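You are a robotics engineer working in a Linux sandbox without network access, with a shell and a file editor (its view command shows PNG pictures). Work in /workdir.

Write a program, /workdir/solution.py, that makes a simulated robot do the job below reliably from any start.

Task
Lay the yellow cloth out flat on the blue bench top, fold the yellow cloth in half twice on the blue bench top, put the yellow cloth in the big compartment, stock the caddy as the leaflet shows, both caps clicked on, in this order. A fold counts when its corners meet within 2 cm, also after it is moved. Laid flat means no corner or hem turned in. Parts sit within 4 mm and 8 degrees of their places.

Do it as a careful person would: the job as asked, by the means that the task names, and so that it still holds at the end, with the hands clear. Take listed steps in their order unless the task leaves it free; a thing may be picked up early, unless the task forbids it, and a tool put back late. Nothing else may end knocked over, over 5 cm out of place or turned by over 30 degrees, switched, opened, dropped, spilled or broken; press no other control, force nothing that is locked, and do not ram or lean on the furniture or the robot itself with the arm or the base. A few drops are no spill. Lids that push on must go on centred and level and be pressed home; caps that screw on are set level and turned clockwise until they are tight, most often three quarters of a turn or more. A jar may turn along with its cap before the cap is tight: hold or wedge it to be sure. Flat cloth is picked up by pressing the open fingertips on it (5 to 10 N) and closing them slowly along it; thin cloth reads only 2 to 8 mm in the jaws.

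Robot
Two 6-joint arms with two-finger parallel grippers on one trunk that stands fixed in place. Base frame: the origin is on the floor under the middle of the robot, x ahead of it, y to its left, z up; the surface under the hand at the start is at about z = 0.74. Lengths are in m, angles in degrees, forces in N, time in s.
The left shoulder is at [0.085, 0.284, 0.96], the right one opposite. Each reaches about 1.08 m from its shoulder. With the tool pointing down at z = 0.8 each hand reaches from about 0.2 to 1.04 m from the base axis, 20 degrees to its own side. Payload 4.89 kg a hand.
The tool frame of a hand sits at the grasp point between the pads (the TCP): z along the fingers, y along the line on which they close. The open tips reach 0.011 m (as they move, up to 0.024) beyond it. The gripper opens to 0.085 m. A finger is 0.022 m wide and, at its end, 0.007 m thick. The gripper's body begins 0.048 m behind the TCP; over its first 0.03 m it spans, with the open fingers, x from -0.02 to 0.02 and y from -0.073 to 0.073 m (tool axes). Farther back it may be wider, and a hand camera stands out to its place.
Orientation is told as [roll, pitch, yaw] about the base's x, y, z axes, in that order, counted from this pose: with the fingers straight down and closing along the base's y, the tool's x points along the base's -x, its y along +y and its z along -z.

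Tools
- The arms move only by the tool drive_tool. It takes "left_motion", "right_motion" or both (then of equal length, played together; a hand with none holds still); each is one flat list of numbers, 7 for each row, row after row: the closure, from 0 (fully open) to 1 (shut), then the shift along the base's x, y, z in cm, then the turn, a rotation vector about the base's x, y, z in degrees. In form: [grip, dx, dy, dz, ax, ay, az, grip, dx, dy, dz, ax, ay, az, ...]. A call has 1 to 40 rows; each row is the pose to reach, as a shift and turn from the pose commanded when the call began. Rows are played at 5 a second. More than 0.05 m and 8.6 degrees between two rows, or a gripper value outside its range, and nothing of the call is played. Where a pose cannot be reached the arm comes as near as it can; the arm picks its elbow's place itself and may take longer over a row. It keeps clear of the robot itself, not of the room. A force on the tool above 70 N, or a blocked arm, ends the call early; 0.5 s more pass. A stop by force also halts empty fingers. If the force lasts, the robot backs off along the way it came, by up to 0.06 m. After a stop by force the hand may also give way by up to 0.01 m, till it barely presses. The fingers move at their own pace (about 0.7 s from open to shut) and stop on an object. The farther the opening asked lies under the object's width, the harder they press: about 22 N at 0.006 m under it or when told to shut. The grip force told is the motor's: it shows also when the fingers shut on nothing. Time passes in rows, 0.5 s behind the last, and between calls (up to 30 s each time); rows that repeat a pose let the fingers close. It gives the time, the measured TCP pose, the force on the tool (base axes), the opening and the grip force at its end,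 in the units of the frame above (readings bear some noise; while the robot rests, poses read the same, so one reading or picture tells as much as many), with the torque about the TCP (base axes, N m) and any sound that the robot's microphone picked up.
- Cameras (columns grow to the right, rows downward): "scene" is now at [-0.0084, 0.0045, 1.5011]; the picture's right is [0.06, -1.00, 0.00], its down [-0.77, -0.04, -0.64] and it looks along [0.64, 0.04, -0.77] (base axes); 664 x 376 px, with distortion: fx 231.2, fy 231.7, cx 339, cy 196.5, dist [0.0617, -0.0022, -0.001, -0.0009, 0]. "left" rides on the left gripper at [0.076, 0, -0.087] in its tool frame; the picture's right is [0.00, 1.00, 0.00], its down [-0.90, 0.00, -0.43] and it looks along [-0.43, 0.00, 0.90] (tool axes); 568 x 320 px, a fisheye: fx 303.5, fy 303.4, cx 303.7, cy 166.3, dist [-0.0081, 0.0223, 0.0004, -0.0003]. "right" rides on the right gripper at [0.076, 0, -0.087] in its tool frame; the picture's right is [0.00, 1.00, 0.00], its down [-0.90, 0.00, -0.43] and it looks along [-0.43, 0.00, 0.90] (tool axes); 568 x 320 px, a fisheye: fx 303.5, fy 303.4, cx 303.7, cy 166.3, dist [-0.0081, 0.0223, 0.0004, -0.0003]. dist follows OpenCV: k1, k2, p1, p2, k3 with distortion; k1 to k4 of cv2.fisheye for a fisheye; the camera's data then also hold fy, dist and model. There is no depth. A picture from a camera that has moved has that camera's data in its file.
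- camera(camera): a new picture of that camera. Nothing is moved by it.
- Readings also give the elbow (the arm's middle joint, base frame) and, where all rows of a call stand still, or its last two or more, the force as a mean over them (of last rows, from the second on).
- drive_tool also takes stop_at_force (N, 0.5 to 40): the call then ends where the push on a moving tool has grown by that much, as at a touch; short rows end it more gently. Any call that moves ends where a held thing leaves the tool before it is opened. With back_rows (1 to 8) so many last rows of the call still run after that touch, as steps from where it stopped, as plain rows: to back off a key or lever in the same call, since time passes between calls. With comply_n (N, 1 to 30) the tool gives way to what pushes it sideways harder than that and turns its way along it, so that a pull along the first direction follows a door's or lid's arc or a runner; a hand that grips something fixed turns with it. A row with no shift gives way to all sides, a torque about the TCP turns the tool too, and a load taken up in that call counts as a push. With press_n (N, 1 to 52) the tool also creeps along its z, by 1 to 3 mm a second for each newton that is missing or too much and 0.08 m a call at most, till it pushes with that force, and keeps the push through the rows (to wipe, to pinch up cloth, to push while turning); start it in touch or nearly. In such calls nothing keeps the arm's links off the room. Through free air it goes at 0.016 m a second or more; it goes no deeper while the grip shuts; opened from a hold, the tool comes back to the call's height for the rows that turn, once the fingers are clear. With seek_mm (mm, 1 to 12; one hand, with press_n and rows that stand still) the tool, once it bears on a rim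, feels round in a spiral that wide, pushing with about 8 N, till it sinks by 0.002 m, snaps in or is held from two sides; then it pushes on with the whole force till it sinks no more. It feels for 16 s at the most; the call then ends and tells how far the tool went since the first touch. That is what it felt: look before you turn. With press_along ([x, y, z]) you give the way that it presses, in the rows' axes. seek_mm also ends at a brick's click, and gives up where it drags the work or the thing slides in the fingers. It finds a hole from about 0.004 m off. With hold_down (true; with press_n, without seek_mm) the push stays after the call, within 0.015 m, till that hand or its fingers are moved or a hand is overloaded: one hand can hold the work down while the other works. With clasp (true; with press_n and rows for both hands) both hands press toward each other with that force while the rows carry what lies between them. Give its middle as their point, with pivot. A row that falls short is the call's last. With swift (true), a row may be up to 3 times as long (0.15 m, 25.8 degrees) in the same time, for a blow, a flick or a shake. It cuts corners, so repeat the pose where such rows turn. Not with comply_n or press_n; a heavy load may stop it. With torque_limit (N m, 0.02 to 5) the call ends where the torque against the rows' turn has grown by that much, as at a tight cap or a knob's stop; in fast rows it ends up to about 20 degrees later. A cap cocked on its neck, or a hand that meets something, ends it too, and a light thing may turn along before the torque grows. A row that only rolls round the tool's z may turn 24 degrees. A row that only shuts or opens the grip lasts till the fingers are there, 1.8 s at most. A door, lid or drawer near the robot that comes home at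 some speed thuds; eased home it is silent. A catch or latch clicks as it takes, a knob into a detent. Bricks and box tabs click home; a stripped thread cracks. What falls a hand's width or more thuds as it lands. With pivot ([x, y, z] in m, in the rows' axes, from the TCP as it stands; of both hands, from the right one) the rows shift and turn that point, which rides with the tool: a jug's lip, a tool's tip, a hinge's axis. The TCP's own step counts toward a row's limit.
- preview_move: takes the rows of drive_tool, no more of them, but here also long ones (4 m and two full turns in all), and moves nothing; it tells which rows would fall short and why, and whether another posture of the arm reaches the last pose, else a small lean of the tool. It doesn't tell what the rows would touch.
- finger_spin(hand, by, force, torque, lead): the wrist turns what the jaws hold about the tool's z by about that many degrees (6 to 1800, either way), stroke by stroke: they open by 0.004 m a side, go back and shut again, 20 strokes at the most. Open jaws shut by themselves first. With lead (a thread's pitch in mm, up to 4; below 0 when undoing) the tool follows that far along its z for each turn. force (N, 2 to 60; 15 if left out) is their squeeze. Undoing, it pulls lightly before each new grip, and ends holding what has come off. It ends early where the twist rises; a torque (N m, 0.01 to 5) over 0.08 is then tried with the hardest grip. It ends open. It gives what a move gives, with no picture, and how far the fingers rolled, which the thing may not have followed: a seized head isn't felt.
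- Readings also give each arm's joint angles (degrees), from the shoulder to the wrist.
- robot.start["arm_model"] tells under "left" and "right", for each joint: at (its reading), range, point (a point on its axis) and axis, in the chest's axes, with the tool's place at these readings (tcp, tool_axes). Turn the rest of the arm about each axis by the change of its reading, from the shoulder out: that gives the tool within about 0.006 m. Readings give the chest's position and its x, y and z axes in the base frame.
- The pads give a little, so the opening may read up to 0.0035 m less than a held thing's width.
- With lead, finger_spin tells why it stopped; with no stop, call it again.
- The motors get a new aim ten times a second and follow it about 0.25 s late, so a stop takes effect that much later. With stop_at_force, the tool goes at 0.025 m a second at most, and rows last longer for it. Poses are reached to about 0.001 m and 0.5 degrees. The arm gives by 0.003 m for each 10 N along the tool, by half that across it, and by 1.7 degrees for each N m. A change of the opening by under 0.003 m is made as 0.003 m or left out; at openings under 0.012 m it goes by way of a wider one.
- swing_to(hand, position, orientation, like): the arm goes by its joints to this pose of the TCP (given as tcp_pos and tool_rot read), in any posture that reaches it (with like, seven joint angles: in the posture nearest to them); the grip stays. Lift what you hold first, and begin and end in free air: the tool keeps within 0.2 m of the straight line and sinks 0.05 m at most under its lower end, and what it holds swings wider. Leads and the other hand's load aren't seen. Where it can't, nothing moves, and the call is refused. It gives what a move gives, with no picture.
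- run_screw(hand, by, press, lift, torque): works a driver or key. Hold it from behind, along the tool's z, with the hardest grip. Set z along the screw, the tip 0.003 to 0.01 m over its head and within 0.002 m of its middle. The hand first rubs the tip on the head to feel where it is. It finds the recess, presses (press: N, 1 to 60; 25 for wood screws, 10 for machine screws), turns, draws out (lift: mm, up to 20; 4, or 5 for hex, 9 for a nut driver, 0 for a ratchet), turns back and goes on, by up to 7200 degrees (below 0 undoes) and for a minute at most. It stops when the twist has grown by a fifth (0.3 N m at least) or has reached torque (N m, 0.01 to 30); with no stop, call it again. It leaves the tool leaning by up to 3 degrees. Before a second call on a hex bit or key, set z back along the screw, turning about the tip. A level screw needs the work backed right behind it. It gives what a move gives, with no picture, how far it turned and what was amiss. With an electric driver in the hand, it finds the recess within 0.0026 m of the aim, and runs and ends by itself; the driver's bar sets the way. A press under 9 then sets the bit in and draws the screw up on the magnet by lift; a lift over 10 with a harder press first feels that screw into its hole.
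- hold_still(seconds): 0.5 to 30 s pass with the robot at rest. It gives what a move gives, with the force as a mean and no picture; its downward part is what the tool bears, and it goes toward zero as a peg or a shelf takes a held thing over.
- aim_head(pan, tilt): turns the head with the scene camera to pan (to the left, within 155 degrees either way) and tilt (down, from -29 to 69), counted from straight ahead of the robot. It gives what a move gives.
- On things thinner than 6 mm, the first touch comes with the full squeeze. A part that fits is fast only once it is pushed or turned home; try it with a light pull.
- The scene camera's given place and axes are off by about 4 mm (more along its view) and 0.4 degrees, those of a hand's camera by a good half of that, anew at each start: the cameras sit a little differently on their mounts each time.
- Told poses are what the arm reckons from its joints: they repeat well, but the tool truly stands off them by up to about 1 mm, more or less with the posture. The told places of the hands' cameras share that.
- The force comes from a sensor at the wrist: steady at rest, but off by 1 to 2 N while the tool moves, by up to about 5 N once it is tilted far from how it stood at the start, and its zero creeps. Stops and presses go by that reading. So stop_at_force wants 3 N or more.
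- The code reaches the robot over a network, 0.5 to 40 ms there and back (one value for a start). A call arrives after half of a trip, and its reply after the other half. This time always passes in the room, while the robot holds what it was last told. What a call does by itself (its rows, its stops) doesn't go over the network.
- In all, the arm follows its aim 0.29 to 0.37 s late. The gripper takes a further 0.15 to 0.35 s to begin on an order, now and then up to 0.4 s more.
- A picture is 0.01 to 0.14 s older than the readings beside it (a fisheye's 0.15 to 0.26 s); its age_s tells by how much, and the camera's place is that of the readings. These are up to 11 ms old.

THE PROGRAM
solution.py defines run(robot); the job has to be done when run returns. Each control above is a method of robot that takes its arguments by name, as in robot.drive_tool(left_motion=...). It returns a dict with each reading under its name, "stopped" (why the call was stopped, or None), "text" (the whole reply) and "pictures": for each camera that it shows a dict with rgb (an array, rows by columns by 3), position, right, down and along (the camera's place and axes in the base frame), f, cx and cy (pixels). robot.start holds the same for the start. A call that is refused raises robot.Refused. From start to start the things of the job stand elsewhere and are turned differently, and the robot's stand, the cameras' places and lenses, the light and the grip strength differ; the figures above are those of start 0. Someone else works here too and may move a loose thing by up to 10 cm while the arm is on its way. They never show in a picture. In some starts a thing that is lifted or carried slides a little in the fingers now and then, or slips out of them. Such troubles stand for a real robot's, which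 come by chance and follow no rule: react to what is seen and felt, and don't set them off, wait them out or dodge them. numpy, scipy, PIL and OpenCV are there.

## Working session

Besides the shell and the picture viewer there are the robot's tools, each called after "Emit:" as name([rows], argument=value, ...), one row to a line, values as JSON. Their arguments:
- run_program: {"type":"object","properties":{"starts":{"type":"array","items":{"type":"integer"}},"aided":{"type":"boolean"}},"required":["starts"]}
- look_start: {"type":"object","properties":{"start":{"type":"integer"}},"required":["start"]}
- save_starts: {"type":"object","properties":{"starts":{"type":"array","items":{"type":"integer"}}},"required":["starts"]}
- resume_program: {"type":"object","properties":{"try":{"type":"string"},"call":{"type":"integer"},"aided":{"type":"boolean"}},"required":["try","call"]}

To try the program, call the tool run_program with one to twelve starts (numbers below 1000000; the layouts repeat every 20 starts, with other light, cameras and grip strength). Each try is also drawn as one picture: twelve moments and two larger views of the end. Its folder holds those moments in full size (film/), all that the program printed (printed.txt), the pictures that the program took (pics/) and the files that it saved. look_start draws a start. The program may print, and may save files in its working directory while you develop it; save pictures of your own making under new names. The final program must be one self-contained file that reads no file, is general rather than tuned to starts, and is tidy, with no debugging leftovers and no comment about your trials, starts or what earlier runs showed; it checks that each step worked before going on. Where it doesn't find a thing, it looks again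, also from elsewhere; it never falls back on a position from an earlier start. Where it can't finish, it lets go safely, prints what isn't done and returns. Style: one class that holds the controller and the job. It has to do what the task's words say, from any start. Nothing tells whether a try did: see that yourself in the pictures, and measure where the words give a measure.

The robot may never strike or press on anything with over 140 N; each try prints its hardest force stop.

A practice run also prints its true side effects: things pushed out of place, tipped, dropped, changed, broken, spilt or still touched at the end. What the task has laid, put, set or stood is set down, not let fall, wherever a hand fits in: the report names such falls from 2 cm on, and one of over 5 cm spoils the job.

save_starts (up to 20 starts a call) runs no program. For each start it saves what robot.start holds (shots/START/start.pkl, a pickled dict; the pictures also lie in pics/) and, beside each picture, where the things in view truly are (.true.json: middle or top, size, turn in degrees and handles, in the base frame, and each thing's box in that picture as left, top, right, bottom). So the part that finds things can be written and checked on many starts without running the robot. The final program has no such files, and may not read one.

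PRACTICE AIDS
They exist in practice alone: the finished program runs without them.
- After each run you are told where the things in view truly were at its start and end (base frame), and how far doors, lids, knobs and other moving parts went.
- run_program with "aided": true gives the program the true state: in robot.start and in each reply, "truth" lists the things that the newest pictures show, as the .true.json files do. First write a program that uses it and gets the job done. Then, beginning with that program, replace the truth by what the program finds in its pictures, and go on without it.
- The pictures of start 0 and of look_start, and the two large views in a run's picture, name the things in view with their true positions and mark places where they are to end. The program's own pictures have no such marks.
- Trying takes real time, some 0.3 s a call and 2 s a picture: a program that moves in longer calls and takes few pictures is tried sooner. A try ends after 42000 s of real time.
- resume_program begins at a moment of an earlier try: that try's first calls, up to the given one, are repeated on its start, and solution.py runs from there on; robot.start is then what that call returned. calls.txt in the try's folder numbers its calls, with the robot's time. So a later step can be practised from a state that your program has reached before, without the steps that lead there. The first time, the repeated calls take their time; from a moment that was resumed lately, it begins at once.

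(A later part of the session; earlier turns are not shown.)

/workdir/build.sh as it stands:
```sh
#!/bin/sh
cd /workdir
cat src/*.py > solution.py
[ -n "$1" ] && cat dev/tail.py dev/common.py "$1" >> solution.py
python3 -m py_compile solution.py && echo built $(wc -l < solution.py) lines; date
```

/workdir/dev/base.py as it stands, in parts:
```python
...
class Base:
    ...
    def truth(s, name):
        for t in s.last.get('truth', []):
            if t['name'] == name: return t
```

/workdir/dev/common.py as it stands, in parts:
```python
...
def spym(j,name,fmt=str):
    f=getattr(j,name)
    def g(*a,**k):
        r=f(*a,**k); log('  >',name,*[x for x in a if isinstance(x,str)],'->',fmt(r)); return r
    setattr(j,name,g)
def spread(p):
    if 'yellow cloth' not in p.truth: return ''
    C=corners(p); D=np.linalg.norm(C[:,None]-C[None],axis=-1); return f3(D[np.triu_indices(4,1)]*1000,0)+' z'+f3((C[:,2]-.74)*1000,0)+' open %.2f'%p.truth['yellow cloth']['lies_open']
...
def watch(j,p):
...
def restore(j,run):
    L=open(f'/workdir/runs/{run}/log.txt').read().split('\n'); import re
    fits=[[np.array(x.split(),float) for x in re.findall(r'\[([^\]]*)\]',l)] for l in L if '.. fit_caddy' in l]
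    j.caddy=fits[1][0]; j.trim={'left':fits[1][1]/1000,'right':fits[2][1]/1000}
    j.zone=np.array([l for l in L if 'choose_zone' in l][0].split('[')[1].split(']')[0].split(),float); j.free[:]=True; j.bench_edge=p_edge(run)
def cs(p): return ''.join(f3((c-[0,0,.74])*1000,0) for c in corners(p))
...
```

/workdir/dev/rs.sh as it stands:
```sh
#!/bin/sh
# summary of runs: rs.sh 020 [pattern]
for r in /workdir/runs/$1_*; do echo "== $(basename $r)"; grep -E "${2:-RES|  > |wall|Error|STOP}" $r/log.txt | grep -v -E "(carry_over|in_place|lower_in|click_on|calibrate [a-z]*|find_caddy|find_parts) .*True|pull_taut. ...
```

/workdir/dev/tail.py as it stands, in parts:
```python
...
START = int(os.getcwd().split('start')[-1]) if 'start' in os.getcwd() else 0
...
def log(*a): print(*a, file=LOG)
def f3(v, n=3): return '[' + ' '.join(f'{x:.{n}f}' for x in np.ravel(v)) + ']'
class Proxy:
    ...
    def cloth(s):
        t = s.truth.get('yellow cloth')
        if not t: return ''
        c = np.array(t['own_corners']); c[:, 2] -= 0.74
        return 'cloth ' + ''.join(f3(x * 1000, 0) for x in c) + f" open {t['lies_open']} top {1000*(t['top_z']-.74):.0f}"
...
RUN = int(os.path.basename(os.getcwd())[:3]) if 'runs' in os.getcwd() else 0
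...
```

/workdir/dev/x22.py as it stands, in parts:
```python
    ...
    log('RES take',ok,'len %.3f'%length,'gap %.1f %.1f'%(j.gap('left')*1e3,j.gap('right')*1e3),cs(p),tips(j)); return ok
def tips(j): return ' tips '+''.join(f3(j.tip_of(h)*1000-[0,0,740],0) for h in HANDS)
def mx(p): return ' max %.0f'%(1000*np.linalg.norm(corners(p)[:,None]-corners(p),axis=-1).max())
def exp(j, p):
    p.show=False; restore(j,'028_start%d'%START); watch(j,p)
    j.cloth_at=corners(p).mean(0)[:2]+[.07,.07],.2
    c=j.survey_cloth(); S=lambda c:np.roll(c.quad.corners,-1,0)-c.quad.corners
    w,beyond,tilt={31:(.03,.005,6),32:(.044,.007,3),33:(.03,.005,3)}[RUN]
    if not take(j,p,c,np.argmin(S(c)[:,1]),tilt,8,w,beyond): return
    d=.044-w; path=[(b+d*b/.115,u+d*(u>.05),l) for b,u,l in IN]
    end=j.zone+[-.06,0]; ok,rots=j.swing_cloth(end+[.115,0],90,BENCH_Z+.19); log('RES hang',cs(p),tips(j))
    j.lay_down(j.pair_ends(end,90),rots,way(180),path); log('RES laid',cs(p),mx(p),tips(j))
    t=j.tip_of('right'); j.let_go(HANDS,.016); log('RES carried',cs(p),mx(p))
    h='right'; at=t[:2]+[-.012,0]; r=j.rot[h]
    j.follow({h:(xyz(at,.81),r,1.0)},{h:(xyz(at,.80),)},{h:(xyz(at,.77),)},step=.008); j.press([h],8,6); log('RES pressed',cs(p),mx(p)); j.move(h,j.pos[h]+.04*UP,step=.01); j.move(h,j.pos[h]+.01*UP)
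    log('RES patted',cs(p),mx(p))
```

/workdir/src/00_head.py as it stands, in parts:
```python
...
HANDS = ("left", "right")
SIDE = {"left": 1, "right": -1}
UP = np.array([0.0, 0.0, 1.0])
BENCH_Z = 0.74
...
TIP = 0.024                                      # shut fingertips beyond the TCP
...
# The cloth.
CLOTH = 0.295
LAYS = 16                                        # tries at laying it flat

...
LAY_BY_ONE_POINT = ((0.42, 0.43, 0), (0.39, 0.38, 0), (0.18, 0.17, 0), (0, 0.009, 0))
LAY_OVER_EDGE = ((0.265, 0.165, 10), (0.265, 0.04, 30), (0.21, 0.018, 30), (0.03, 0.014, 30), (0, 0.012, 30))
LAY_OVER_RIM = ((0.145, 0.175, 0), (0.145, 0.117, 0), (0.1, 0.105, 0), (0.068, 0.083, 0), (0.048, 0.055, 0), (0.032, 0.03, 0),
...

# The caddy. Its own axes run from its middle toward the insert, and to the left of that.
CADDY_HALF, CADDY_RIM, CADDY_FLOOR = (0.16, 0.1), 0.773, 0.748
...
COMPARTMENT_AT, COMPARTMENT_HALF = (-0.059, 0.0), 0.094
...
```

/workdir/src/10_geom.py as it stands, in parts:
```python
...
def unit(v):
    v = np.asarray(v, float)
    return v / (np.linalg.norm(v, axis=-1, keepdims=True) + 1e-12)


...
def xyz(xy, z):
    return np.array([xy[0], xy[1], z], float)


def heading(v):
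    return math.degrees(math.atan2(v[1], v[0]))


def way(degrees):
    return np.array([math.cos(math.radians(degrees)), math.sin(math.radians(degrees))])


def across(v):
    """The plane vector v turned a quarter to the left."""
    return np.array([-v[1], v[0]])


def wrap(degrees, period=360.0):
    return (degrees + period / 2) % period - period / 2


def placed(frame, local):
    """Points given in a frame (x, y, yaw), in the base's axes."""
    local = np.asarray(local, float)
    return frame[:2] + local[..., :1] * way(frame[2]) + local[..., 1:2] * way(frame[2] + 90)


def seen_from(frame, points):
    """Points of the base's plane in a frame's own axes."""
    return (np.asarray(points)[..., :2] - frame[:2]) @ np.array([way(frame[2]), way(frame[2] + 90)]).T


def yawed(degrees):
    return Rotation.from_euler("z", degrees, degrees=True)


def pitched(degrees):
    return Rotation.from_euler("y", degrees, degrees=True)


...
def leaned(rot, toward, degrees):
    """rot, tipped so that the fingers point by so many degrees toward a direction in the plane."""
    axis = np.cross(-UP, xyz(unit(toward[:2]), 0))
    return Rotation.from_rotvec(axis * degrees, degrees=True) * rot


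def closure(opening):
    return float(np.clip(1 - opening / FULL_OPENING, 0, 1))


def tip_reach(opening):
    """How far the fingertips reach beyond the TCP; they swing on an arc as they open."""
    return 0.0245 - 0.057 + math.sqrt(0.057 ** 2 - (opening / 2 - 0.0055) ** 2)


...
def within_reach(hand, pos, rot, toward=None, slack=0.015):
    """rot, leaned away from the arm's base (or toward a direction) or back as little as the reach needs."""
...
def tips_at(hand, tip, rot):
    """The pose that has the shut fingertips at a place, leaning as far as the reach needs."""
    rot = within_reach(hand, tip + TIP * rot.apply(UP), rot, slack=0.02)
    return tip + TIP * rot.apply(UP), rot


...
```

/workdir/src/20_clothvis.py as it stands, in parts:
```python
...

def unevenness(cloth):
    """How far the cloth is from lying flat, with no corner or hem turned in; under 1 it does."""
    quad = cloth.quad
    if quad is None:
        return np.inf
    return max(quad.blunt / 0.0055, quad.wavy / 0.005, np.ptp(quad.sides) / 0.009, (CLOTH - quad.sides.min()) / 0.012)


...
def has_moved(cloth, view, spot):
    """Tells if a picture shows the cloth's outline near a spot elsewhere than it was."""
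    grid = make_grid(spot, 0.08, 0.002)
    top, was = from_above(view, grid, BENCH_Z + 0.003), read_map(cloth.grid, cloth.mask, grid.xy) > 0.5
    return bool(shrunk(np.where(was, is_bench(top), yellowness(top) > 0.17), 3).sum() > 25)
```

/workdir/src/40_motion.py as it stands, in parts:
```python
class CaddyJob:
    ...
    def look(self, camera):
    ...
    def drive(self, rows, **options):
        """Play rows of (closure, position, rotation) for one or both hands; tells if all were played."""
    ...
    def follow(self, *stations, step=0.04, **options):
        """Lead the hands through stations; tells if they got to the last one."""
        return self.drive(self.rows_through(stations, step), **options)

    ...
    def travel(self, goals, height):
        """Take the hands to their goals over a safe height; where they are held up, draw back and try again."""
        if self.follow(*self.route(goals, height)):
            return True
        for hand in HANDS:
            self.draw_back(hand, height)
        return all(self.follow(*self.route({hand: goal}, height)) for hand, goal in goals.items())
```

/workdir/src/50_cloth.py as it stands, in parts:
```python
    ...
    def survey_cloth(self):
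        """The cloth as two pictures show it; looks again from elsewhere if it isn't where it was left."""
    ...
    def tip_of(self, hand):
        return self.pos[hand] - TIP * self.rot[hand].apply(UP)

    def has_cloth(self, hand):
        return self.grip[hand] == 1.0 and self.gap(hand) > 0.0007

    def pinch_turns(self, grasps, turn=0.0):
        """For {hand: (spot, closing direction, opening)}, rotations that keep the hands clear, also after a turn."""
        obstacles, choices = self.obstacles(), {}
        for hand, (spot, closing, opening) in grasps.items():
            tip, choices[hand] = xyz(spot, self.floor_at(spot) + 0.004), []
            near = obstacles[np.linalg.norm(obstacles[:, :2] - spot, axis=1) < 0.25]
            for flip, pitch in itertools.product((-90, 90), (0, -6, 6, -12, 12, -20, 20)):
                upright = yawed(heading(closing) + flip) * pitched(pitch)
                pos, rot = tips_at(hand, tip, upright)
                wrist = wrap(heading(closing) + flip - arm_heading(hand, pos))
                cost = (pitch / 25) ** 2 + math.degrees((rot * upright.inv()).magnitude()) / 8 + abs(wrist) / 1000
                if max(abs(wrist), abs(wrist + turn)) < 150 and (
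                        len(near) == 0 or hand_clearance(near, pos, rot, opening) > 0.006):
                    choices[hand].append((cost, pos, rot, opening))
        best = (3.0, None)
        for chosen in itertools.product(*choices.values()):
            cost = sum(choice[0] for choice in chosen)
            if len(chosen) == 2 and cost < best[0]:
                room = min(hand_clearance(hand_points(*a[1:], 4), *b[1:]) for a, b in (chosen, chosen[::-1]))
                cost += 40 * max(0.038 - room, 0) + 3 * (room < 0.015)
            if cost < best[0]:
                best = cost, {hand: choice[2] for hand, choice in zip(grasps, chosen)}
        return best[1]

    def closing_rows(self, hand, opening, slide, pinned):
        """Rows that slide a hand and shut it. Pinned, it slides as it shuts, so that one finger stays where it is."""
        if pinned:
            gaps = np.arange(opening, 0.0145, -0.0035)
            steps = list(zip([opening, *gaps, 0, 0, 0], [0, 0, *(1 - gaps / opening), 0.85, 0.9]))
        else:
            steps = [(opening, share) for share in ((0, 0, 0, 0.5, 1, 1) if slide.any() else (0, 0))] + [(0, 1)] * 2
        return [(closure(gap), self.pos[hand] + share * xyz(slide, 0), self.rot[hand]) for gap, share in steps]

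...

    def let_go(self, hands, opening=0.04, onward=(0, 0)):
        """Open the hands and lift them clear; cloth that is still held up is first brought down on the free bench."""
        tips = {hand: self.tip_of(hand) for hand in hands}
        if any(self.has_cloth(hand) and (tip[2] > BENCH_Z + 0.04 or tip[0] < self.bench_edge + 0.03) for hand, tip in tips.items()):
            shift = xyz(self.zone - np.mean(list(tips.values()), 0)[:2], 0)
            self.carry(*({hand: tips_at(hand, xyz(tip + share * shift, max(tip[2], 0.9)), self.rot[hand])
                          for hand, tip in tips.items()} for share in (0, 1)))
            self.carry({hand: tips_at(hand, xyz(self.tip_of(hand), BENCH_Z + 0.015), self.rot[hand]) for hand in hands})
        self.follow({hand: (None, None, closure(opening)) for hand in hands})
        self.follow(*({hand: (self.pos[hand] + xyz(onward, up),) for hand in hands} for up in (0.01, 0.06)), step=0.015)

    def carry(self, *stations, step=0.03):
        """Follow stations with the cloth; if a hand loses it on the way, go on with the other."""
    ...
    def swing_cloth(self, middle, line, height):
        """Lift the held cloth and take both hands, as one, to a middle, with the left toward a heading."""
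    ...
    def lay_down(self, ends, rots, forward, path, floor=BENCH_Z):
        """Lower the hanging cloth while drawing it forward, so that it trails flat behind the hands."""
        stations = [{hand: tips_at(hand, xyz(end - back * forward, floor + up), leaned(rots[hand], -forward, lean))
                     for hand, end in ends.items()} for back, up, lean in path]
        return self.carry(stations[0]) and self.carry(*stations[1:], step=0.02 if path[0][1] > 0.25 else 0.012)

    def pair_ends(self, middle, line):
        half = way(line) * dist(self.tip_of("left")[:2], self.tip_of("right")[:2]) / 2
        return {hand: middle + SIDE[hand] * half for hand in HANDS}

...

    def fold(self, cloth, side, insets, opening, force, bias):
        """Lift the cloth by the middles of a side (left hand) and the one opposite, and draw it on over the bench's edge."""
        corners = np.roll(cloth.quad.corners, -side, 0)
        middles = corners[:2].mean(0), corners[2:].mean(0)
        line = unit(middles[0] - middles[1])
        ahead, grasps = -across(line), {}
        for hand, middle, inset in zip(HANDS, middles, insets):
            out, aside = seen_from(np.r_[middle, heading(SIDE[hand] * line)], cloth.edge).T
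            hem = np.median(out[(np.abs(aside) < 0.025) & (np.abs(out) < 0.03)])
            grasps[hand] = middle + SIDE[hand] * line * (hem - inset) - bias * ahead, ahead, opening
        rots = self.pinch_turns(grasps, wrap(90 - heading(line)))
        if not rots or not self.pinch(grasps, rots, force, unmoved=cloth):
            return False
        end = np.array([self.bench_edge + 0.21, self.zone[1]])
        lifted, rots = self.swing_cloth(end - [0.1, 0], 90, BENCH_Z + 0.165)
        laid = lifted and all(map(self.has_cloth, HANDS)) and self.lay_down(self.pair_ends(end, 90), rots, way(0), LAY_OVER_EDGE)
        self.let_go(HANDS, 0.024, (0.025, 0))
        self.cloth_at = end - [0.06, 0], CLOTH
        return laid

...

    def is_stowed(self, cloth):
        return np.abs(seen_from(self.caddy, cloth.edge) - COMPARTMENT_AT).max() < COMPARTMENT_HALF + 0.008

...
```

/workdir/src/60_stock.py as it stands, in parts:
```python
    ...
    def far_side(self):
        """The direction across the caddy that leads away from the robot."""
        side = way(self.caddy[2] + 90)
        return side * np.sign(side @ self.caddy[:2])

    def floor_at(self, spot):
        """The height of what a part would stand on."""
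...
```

```bash
cd /workdir
python3 - <<'E'
s=open('src/50_cloth.py').read()
a=s.index('    def closing_rows('); b=s.index('    def let_go(')
s=s[:a]+'''    def pinch_pose(self, grasp, rot, up, layers, gap=None):
        """The pose of a hand over its grasp. On a hem of several layers it leans, the more the narrower its gap,
        so that the inner finger stays where it pins them while the outer one sweeps the bench."""
        spot, outward, opening = grasp
        floor, gap = self.floor_at(spot) + up, gap or opening
        if not layers:
            return xyz(spot, floor) + TIP * rot.apply(UP), rot
        lean = leaned(yawed(0), -outward, min(math.degrees(math.atan2(layers * CLOTH_THICK + 0.0003, gap + 0.007)), 14))
        pin = xyz(spot - outward * opening / 2, floor + layers * CLOTH_THICK)
        return pin + lean.apply(xyz(outward * gap / 2, 0) + tip_reach(gap) * rot.apply(UP)), lean * rot

    def closing_rows(self, hand, grasp, rot, layers, slide):
        """Rows that shut a hand from where it stands: step by step on several layers, else after a slide."""
        opening = grasp[2]
        if not layers:
            steps = [(opening, share) for share in ((0, 0, 0, 0.5, 1, 1) if slide.any() else (0, 0))] + [(0, 1)] * 2
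            return [(closure(gap), self.pos[hand] + share * slide, rot) for gap, share in steps]
        gaps = np.linspace(opening, 0.0145, math.floor((opening - 0.0145) / 0.0032) + 1)
        asked = [opening] * 2 + list(np.repeat(gaps[1:], 2)) + [0] * 4
        reached = [opening] * 2 + list(np.linspace(opening, gaps[-1], 2 * len(gaps) - 1)) + [0.01, 0.006, 0.006]
        return [(closure(ask), *self.pinch_pose(grasp, rot, 0, layers, gap)) for ask, gap in zip(asked, reached)]

    def pinch(self, grasps, rots, unmoved=None, gather=0.0, layers=0):
        """Press the open hands on the cloth, slide them together by a length, shut them and lift them a little.

        With a survey given, the hands shut only if the cloth still lies as surveyed."""
        middle = np.mean([spot for spot, _, _ in grasps.values()], 0)

        def station(hands, up, opening=True):
            return {hand: (*self.pinch_pose(grasps[hand], rots[hand], up, layers), closure(grasps[hand][2]) if opening else None)
                    for hand in hands}

        if not self.travel(station(grasps, 0.05), 0.9):
            return False
        empty = list(grasps)
        for attempt in range(2):
            self.follow(station(empty, 0.015), step=0.02)
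            if not self.follow(station(empty, 0.001 if layers else 0.004), step=0.005):
                break
            if unmoved and not attempt and any(has_moved(unmoved, self.look(hand), grasps[hand][0]) for hand in empty):
                break
            self.drive({hand: self.closing_rows(hand, grasps[hand], rots[hand], layers, xyz(gather * unit(middle - grasps[hand][0]), 0))
                        for hand in empty}, press_n=7 + 2 * attempt, press_along=[0, 0, -1])
            self.follow({hand: (self.tip_of(hand) + 0.025 * UP + TIP * rots[hand].apply(UP), rots[hand]) for hand in empty},
                        step=0.012)
            empty = [hand for hand in grasps if not self.has_cloth(hand)]
            if not empty:
                return True
            self.follow(station(empty, 0.025))
        self.follow(station(grasps, 0.01, opening=False), step=0.012)
        self.let_go(grasps)
        return False

'''+s[b:]
s=s.replace("cost = (pitch / 25) ** 2 +","cost = (pitch / 25) ** 2 + abs(pitch) / 15 * (hand == upright) +")
s=s.replace("def pinch_turns(self, grasps, turn=0.0):","def pinch_turns(self, grasps, turn=0.0, upright=None):")
s=s.replace('''                upright = yawed(heading(closing) + flip) * pitched(pitch)
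                pos, rot = tips_at(hand, tip, upright)''','''                wanted = yawed(heading(closing) + flip) * pitched(pitch)
                pos, rot = tips_at(hand, tip, wanted)''').replace("(rot * upright.inv())","(rot * wanted.inv())")
a=s.index('    def fold(self'); b=s.index('    def is_stowed(')
s=s[:a]+'''    def draw_over_edge(self, end, length):
        """Let the held cloth hang by its length before the bench's near edge, and draw it on to a place; gives the hands'
        places and rotations there, or None."""
        lifted, rots = self.swing_cloth(np.array([self.bench_edge + 0.12, end[1]]), 90, BENCH_Z + length + 0.03)
        back, ends = end[0] - self.bench_edge, self.pair_ends(end, 90)
        path = ((back + 0.055, length + 0.03, 10), (back + 0.055, 0.04, 30), (back, 0.018, 30), (back - 0.15, 0.015, 0), (0, 0.013, 0))
        drawn = lifted and all(map(self.has_cloth, HANDS)) and self.lay_down(ends, rots, way(0), path)
        return (ends, rots) if drawn else None

    def fold_once(self, cloth):
        """Lift the cloth by the middles of its left and right side, and draw it on so that the halves lie on each other."""
        corners = corners_from(cloth, way(90))
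        middles = corners[:2].mean(0), corners[2:].mean(0)
        line = unit(middles[0] - middles[1])
        grasps = {hand: (middle - SIDE[hand] * 0.015 * line + 0.001 * across(line), across(line), 0.045)
                  for hand, middle in zip(HANDS, middles)}
        rots = self.pinch_turns(grasps, wrap(90 - heading(line)))
        if rots and self.pinch(grasps, rots, cloth):
            end = np.array([max(self.bench_edge + 0.2, 0.53), self.zone[1]])
            self.draw_over_edge(end, CLOTH / 2)
            self.let_go(HANDS, 0.026, (0.025, 0))
            self.cloth_at = end - [0.06, 0], CLOTH

    def take_by_hem(self, cloth, facing, layers, line_then):
        """Pinch all layers at both ends of the side that faces a direction; later the hands are to stand along a heading."""
        left, right, *opposite = corners_from(cloth, facing)
        frame = np.r_[np.mean(opposite, 0), heading(left + right - np.sum(opposite, 0))]
        along, aside = seen_from(frame, cloth.edge).T
        tracks = {hand: seen_from(frame, corner)[1] + SIDE[hand] * 0.017 for hand, corner in zip(HANDS, (left, right))}
        length = max(along[np.abs(aside - track) < 0.012].max() for track in tracks.values())
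        grasps = {hand: (placed(frame, (length + HEM_OPENING / 2 - HEM_BITE, track)), way(frame[2]), HEM_OPENING)
                  for hand, track in tracks.items()}
        rots = self.pinch_turns(grasps, wrap(line_then - heading(left - right)), upright="right")
        return bool(rots) and self.pinch(grasps, rots, cloth, layers=layers)

    def fold_again(self, cloth):
        """Draw the halved cloth on by its left end, then take that end back and lay it on the other one."""
        if self.take_by_hem(cloth, way(90), 2, 90):
            end = np.array([max(self.bench_edge + 0.32, 0.67), self.zone[1]])
            drawn = self.draw_over_edge(end, CLOTH - HEM_BITE)
            if drawn:
                self.lay_down(*drawn, way(0), LAY_BACK)
            self.let_go(HANDS, 0.03, (-0.012, 0))
            self.cloth_at = end - [0.19, 0], 0.2

    def stow(self, cloth):
        """Take the folded cloth by its hems, so that its corners stay together, and lay it into the big compartment."""
        forward, middle = -self.far_side(), placed(self.caddy, COMPARTMENT_AT)
        line = heading(forward) - 90
        if not self.take_by_hem(cloth, way(180), 4, line):
            return
        lifted, rots = self.swing_cloth(cloth.centre, line, 1.02)
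        if lifted and all(map(self.has_cloth, HANDS)):
            ends = self.pair_ends(middle + 0.043 * forward, line)
            rots["right"] = within_reach("right", xyz(ends["right"] - 0.11 * forward, 0.9), rots["right"], way(line))
            self.carry({hand: tips_at(hand, xyz(ends[hand] - 0.06 * forward, 1.02), rots[hand]) for hand in HANDS})
            self.lay_down(ends, rots, forward, LAY_INTO_CADDY, CADDY_FLOOR)
            self.cloth_at = middle, 0.2
        self.let_go(HANDS, 0.03, 0.012 * forward)

'''+s[b:]
open('src/50_cloth.py','w').write(s)

s=open('src/00_head.py').read()
a=s.index('LAY_OVER_EDGE ='); b=s.index('# The caddy. Its own')
s=s[:a]+'''LAY_BACK = ((0.06, 0.085, 0), (0.124, 0.108, 0), (0.186, 0.075, 0), (0.24, 0.014, 0))
LAY_INTO_CADDY = ((0.112, 0.17, 0), (0.112, 0.118, 0), (0.093, 0.09, 0), (0.05, 0.045, 0), (0.012, 0.014, 0), (0, 0.011, 0))

'''+s[b:]
s=s.replace('CLOTH = 0.295\n','CLOTH, CLOTH_THICK = 0.295, 0.00105\nHEM_OPENING, HEM_BITE = 0.04, 0.034              # a pinch at a folded hem, and how much cloth it takes\n')
open('src/00_head.py','w').write(s)

s=open('src/20_clothvis.py').read()
s=s.replace('''def unevenness(''','''def corners_from(cloth, facing):
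    """The corners of the cloth's outline, anticlockwise, beginning with the side that faces a direction."""
    corners = cloth.quad.corners
    return np.roll(corners, -np.argmax(unit(np.roll(corners, -1, 0) - corners) @ across(facing)), 0)


def unevenness(''')
open('src/20_clothvis.py','w').write(s)

s=open('dev/common.py').read()
s+='''def tips(j): return ' tips '+''.join(f3(j.tip_of(h)*1000-[0,0,740],0) for h in HANDS)
def mx(p): return ' max %.0f'%(1000*np.linalg.norm(corners(p)[:,None]-corners(p),axis=-1).max())
def watch2(j,p):
    spym(j,'take_by_hem',lambda r:f'RES {r} {j.gap("left")*1e3:.1f} {j.gap("right")*1e3:.1f} '+cs(p)+tips(j))
    lg=j.let_go
    def let_go(*a):
        if p.truth['yellow cloth']['lies_open']<.4 and spread(p) and len(a)>2: log('RES held',cs(p),mx(p),tips(j))
        return lg(*a)
    j.let_go=let_go
'''
open('dev/common.py','w').write(s)
open('dev/x22.py','w').write('''def exp(j, p):
    global HEM_OPENING,HEM_BITE
    p.show=False; restore(j,'028_start%d'%START); watch(j,p); watch2(j,p)
    j.cloth_at=corners(p).mean(0)[:2]+[.07,.07],.2
    c=j.survey_cloth()
    if RUN==35: HEM_OPENING,HEM_BITE=.033,.028
    j.stow(c); log('RES stowed',cs(p),mx(p)); j.survey_cloth()
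''')
E
./build.sh dev/x22.py
```

```text
built 1755 lines
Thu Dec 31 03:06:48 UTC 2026
```

Emit:
resume_program(try="030_start64", call=104, aided=true)

```text
start 64: the program ran to its end; ended at 277 s after 21 calls; force stops 0; side effects: none; picture: runs/034_start64/film.png
truly, at the start (base frame, m): yellow cloth middle [0.591, -0.251, 0.76], its own corners [[0.5, -0.308, 0.741], [0.6, -0.264, 0.741], [0.653, -0.13, 0.743], [0.588, -0.314, 0.741]], 21% lying open; blue bench top top [0.73, 0.17, 0.74], turned -90.0 degrees; big compartment top [0.615, 0.149, 0.748], turned -95.0 degrees; cleaning caddy middle [0.609, 0.09, 0.756], turned -95.0 degrees; spray bottle middle [0.406, 0.206, 0.794], turned 85.0 degrees; dust puffer middle [0.418, 0.142, 0.8], turned -90.0 degrees; gel pot middle [0.418, -0.046, 0.766], turned -90.0 degrees; key brush middle [0.361, 0.064, 0.781], turned -87.0 degrees; swab tube middle [0.434, 0.082, 0.783], turned -13.0 degrees; spray cap middle [0.361, 0.135, 0.752], turned -90.0 degrees; swab tube cap middle [0.418, 0.007, 0.752], turned -90.0 degrees; caddy leaflet middle [0.869, 0.153, 0.873], turned -88.0 degrees; stock tray middle [0.418, 0.1, 0.746], turned -90.0 degrees
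truly, at the end (base frame, m): yellow cloth middle [0.629, 0.129, 0.758], its own corners [[0.603, 0.053, 0.767], [0.541, 0.085, 0.758], [0.538, 0.092, 0.754], [0.55, 0.089, 0.753]], 27% lying open; blue bench top top [0.73, 0.17, 0.74], turned -90.0 degrees; big compartment top [0.615, 0.149, 0.748], turned -95.0 degrees; cleaning caddy middle [0.609, 0.09, 0.756], turned -95.0 degrees; spray bottle middle [0.406, 0.206, 0.794], turned 85.0 degrees; dust puffer middle [0.418, 0.142, 0.8], turned -90.0 degrees; gel pot middle [0.418, -0.046, 0.766], turned -90.0 degrees; key brush middle [0.361, 0.064, 0.781], turned -87.0 degrees; swab tube middle [0.434, 0.082, 0.783], turned -13.0 degrees; spray cap middle [0.361, 0.135, 0.752], turned -90.0 degrees; swab tube cap middle [0.418, 0.007, 0.752], turned -90.0 degrees; caddy leaflet middle [0.869, 0.153, 0.873], turned -88.0 degrees; stock tray middle [0.418, 0.1, 0.746], turned -90.0 degrees; orange staff t-shirt middle [0.727, 0.797, 0.788], its own corners (two of the hem, then the upper outer ends) [[0.736, 0.703, 0.748], [0.708, 0.807, 0.746], [0.857, 0.717, 0.756], [0.668, 0.728, 0.745]], the middle of its top edge [0.76, 0.908, 0.748], 12% lying open
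```

```bash
cd /workdir; for r in 034; do dev/rs.sh $r 'RES|wall|Error|STOP|File' 200; grep "pinch<" runs/${r}_start64/log.txt | grep -v camera| sed -n '3,4p' | cut -c1-190; done;  S=300 N=2 python3 dev/fv.py 034
```

```text
== 034_start64
take_by_hem -> RES True 6.8 3.6 [404 -383 7][435 -381 38][437 -383 40][436 -380 31] tips [432 -258 28][436 -372 27]
RES held [603 53 27][564 86 31][565 84 33][565 87 23]  max 51  tips [577 209 19][566 95 19]
RES stowed [603 53 27][541 85 18][538 92 14][550 89 13]  max 77
wall 339
#7 t246.0 pinch<take_by_hem L[0.4136 -0.2530 0.7666][6 -12 -90] F[0.2 -1.5 2.4] g40.0/0 R[0.4165 -0.3728 0.7663][-6 0 92] F[0.6 0.3 0.8] g40.4/0 
#10 t250.7 pinch<take_by_hem L[0.4257 -0.2530 0.7674][14 -12 -91] F[-4.0 -2.9 5.8] g7.2/8 R[0.4298 -0.3722 0.7670][-14 0 92] F[-2.3 1.0 7.0] g4.0/33 
```

```bash
cd /workdir && ls -la src dev && wc -l src/*
```

```text
dev:
total 164
drwxr-xr-x  2 agent agent 4096 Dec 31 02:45 .
drwxr-xr-x 10 agent agent 4096 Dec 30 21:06 ..
-rw-r--r--  1 agent agent 2560 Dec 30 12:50 base.py
-rw-r--r--  1 agent agent 1351 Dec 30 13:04 cam.py
-rw-r--r--  1 agent agent 3564 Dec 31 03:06 common.py
-rw-r--r--  1 agent agent 1294 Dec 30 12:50 e1.py
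-rw-r--r--  1 agent agent 1918 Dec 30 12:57 e2.py
-rw-r--r--  1 agent agent 2958 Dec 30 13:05 e3.py
-rw-r--r--  1 agent agent  896 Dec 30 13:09 e4.py
-rw-r--r--  1 agent agent 1398 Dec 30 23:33 fv.py
-rw-r--r--  1 agent agent  842 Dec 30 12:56 mont.py
-rw-r--r--  1 agent agent 1814 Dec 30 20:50 off.py
-rw-r--r--  1 agent agent  624 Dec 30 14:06 pm.py
-rwxr-xr-x  1 agent agent  362 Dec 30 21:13 rs.sh
-rw-r--r--  1 agent agent 1519 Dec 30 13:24 showc.py
-rw-r--r--  1 agent agent 1402 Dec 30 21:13 sv.py
-rw-r--r--  1 agent agent 3426 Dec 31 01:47 tail.py
-rw-r--r--  1 agent agent 2369 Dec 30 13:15 x1.py
-rw-r--r--  1 agent agent 5198 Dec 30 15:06 x10.py
-rw-r--r--  1 agent agent  693 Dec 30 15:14 x11.py
-rw-r--r--  1 agent agent 6338 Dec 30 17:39 x12.py
-rw-r--r--  1 agent agent 1263 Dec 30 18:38 x13.py
-rw-r--r--  1 agent agent  574 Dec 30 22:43 x14.py
-rw-r--r--  1 agent agent  829 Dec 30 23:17 x15.py
-rw-r--r--  1 agent agent 1017 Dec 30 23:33 x16.py
-rw-r--r--  1 agent agent 1368 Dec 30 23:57 x17.py
-rw-r--r--  1 agent agent  391 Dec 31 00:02 x18.py
-rw-r--r--  1 agent agent  712 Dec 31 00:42 x19.py
-rw-r--r--  1 agent agent 1997 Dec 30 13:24 x2.py
-rw-r--r--  1 agent agent 1236 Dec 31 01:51 x20.py
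-rw-r--r--  1 agent agent 2330 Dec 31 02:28 x21.py
-rw-r--r--  1 agent agent  305 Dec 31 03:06 x22.py
-rw-r--r--  1 agent agent 2451 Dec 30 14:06 x3.py
-rw-r--r--  1 agent agent 2932 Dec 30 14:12 x4.py
-rw-r--r--  1 agent agent  987 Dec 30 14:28 x5.py
-rw-r--r--  1 agent agent 1962 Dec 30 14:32 x6.py
-rw-r--r--  1 agent agent 3626 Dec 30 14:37 x7.py
-rw-r--r--  1 agent agent 3449 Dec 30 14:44 x8.py
-rw-r--r--  1 agent agent 1093 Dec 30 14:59 x9.py

src:
total 120
drwxr-xr-x  2 agent agent  4096 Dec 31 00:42 .
drwxr-xr-x 10 agent agent  4096 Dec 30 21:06 ..
-rw-r--r--  1 agent agent  4920 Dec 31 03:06 00_head.py
-rw-r--r--  1 agent agent  9171 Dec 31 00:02 10_geom.py
-rw-r--r--  1 agent agent  9729 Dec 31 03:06 20_clothvis.py
-rw-r--r--  1 agent agent  5577 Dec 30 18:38 25_caddyvis.py
-rw-r--r--  1 agent agent  9097 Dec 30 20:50 30_parts.py
-rw-r--r--  1 agent agent  7569 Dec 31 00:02 40_motion.py
-rw-r--r--  1 agent agent 22951 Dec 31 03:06 50_cloth.py
-rw-r--r--  1 agent agent 16557 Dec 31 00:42 60_stock.py
-rw-r--r--  1 agent agent  1515 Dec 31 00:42 80_job.py
-rw-r--r--  1 agent agent    44 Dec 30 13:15 90_main.py
   84 src/00_head.py
  229 src/10_geom.py
  197 src/20_clothvis.py
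  104 src/25_caddyvis.py
  161 src/30_parts.py
  138 src/40_motion.py
  387 src/50_cloth.py
  298 src/60_stock.py
   36 src/80_job.py
    4 src/90_main.py
 1638 total
```

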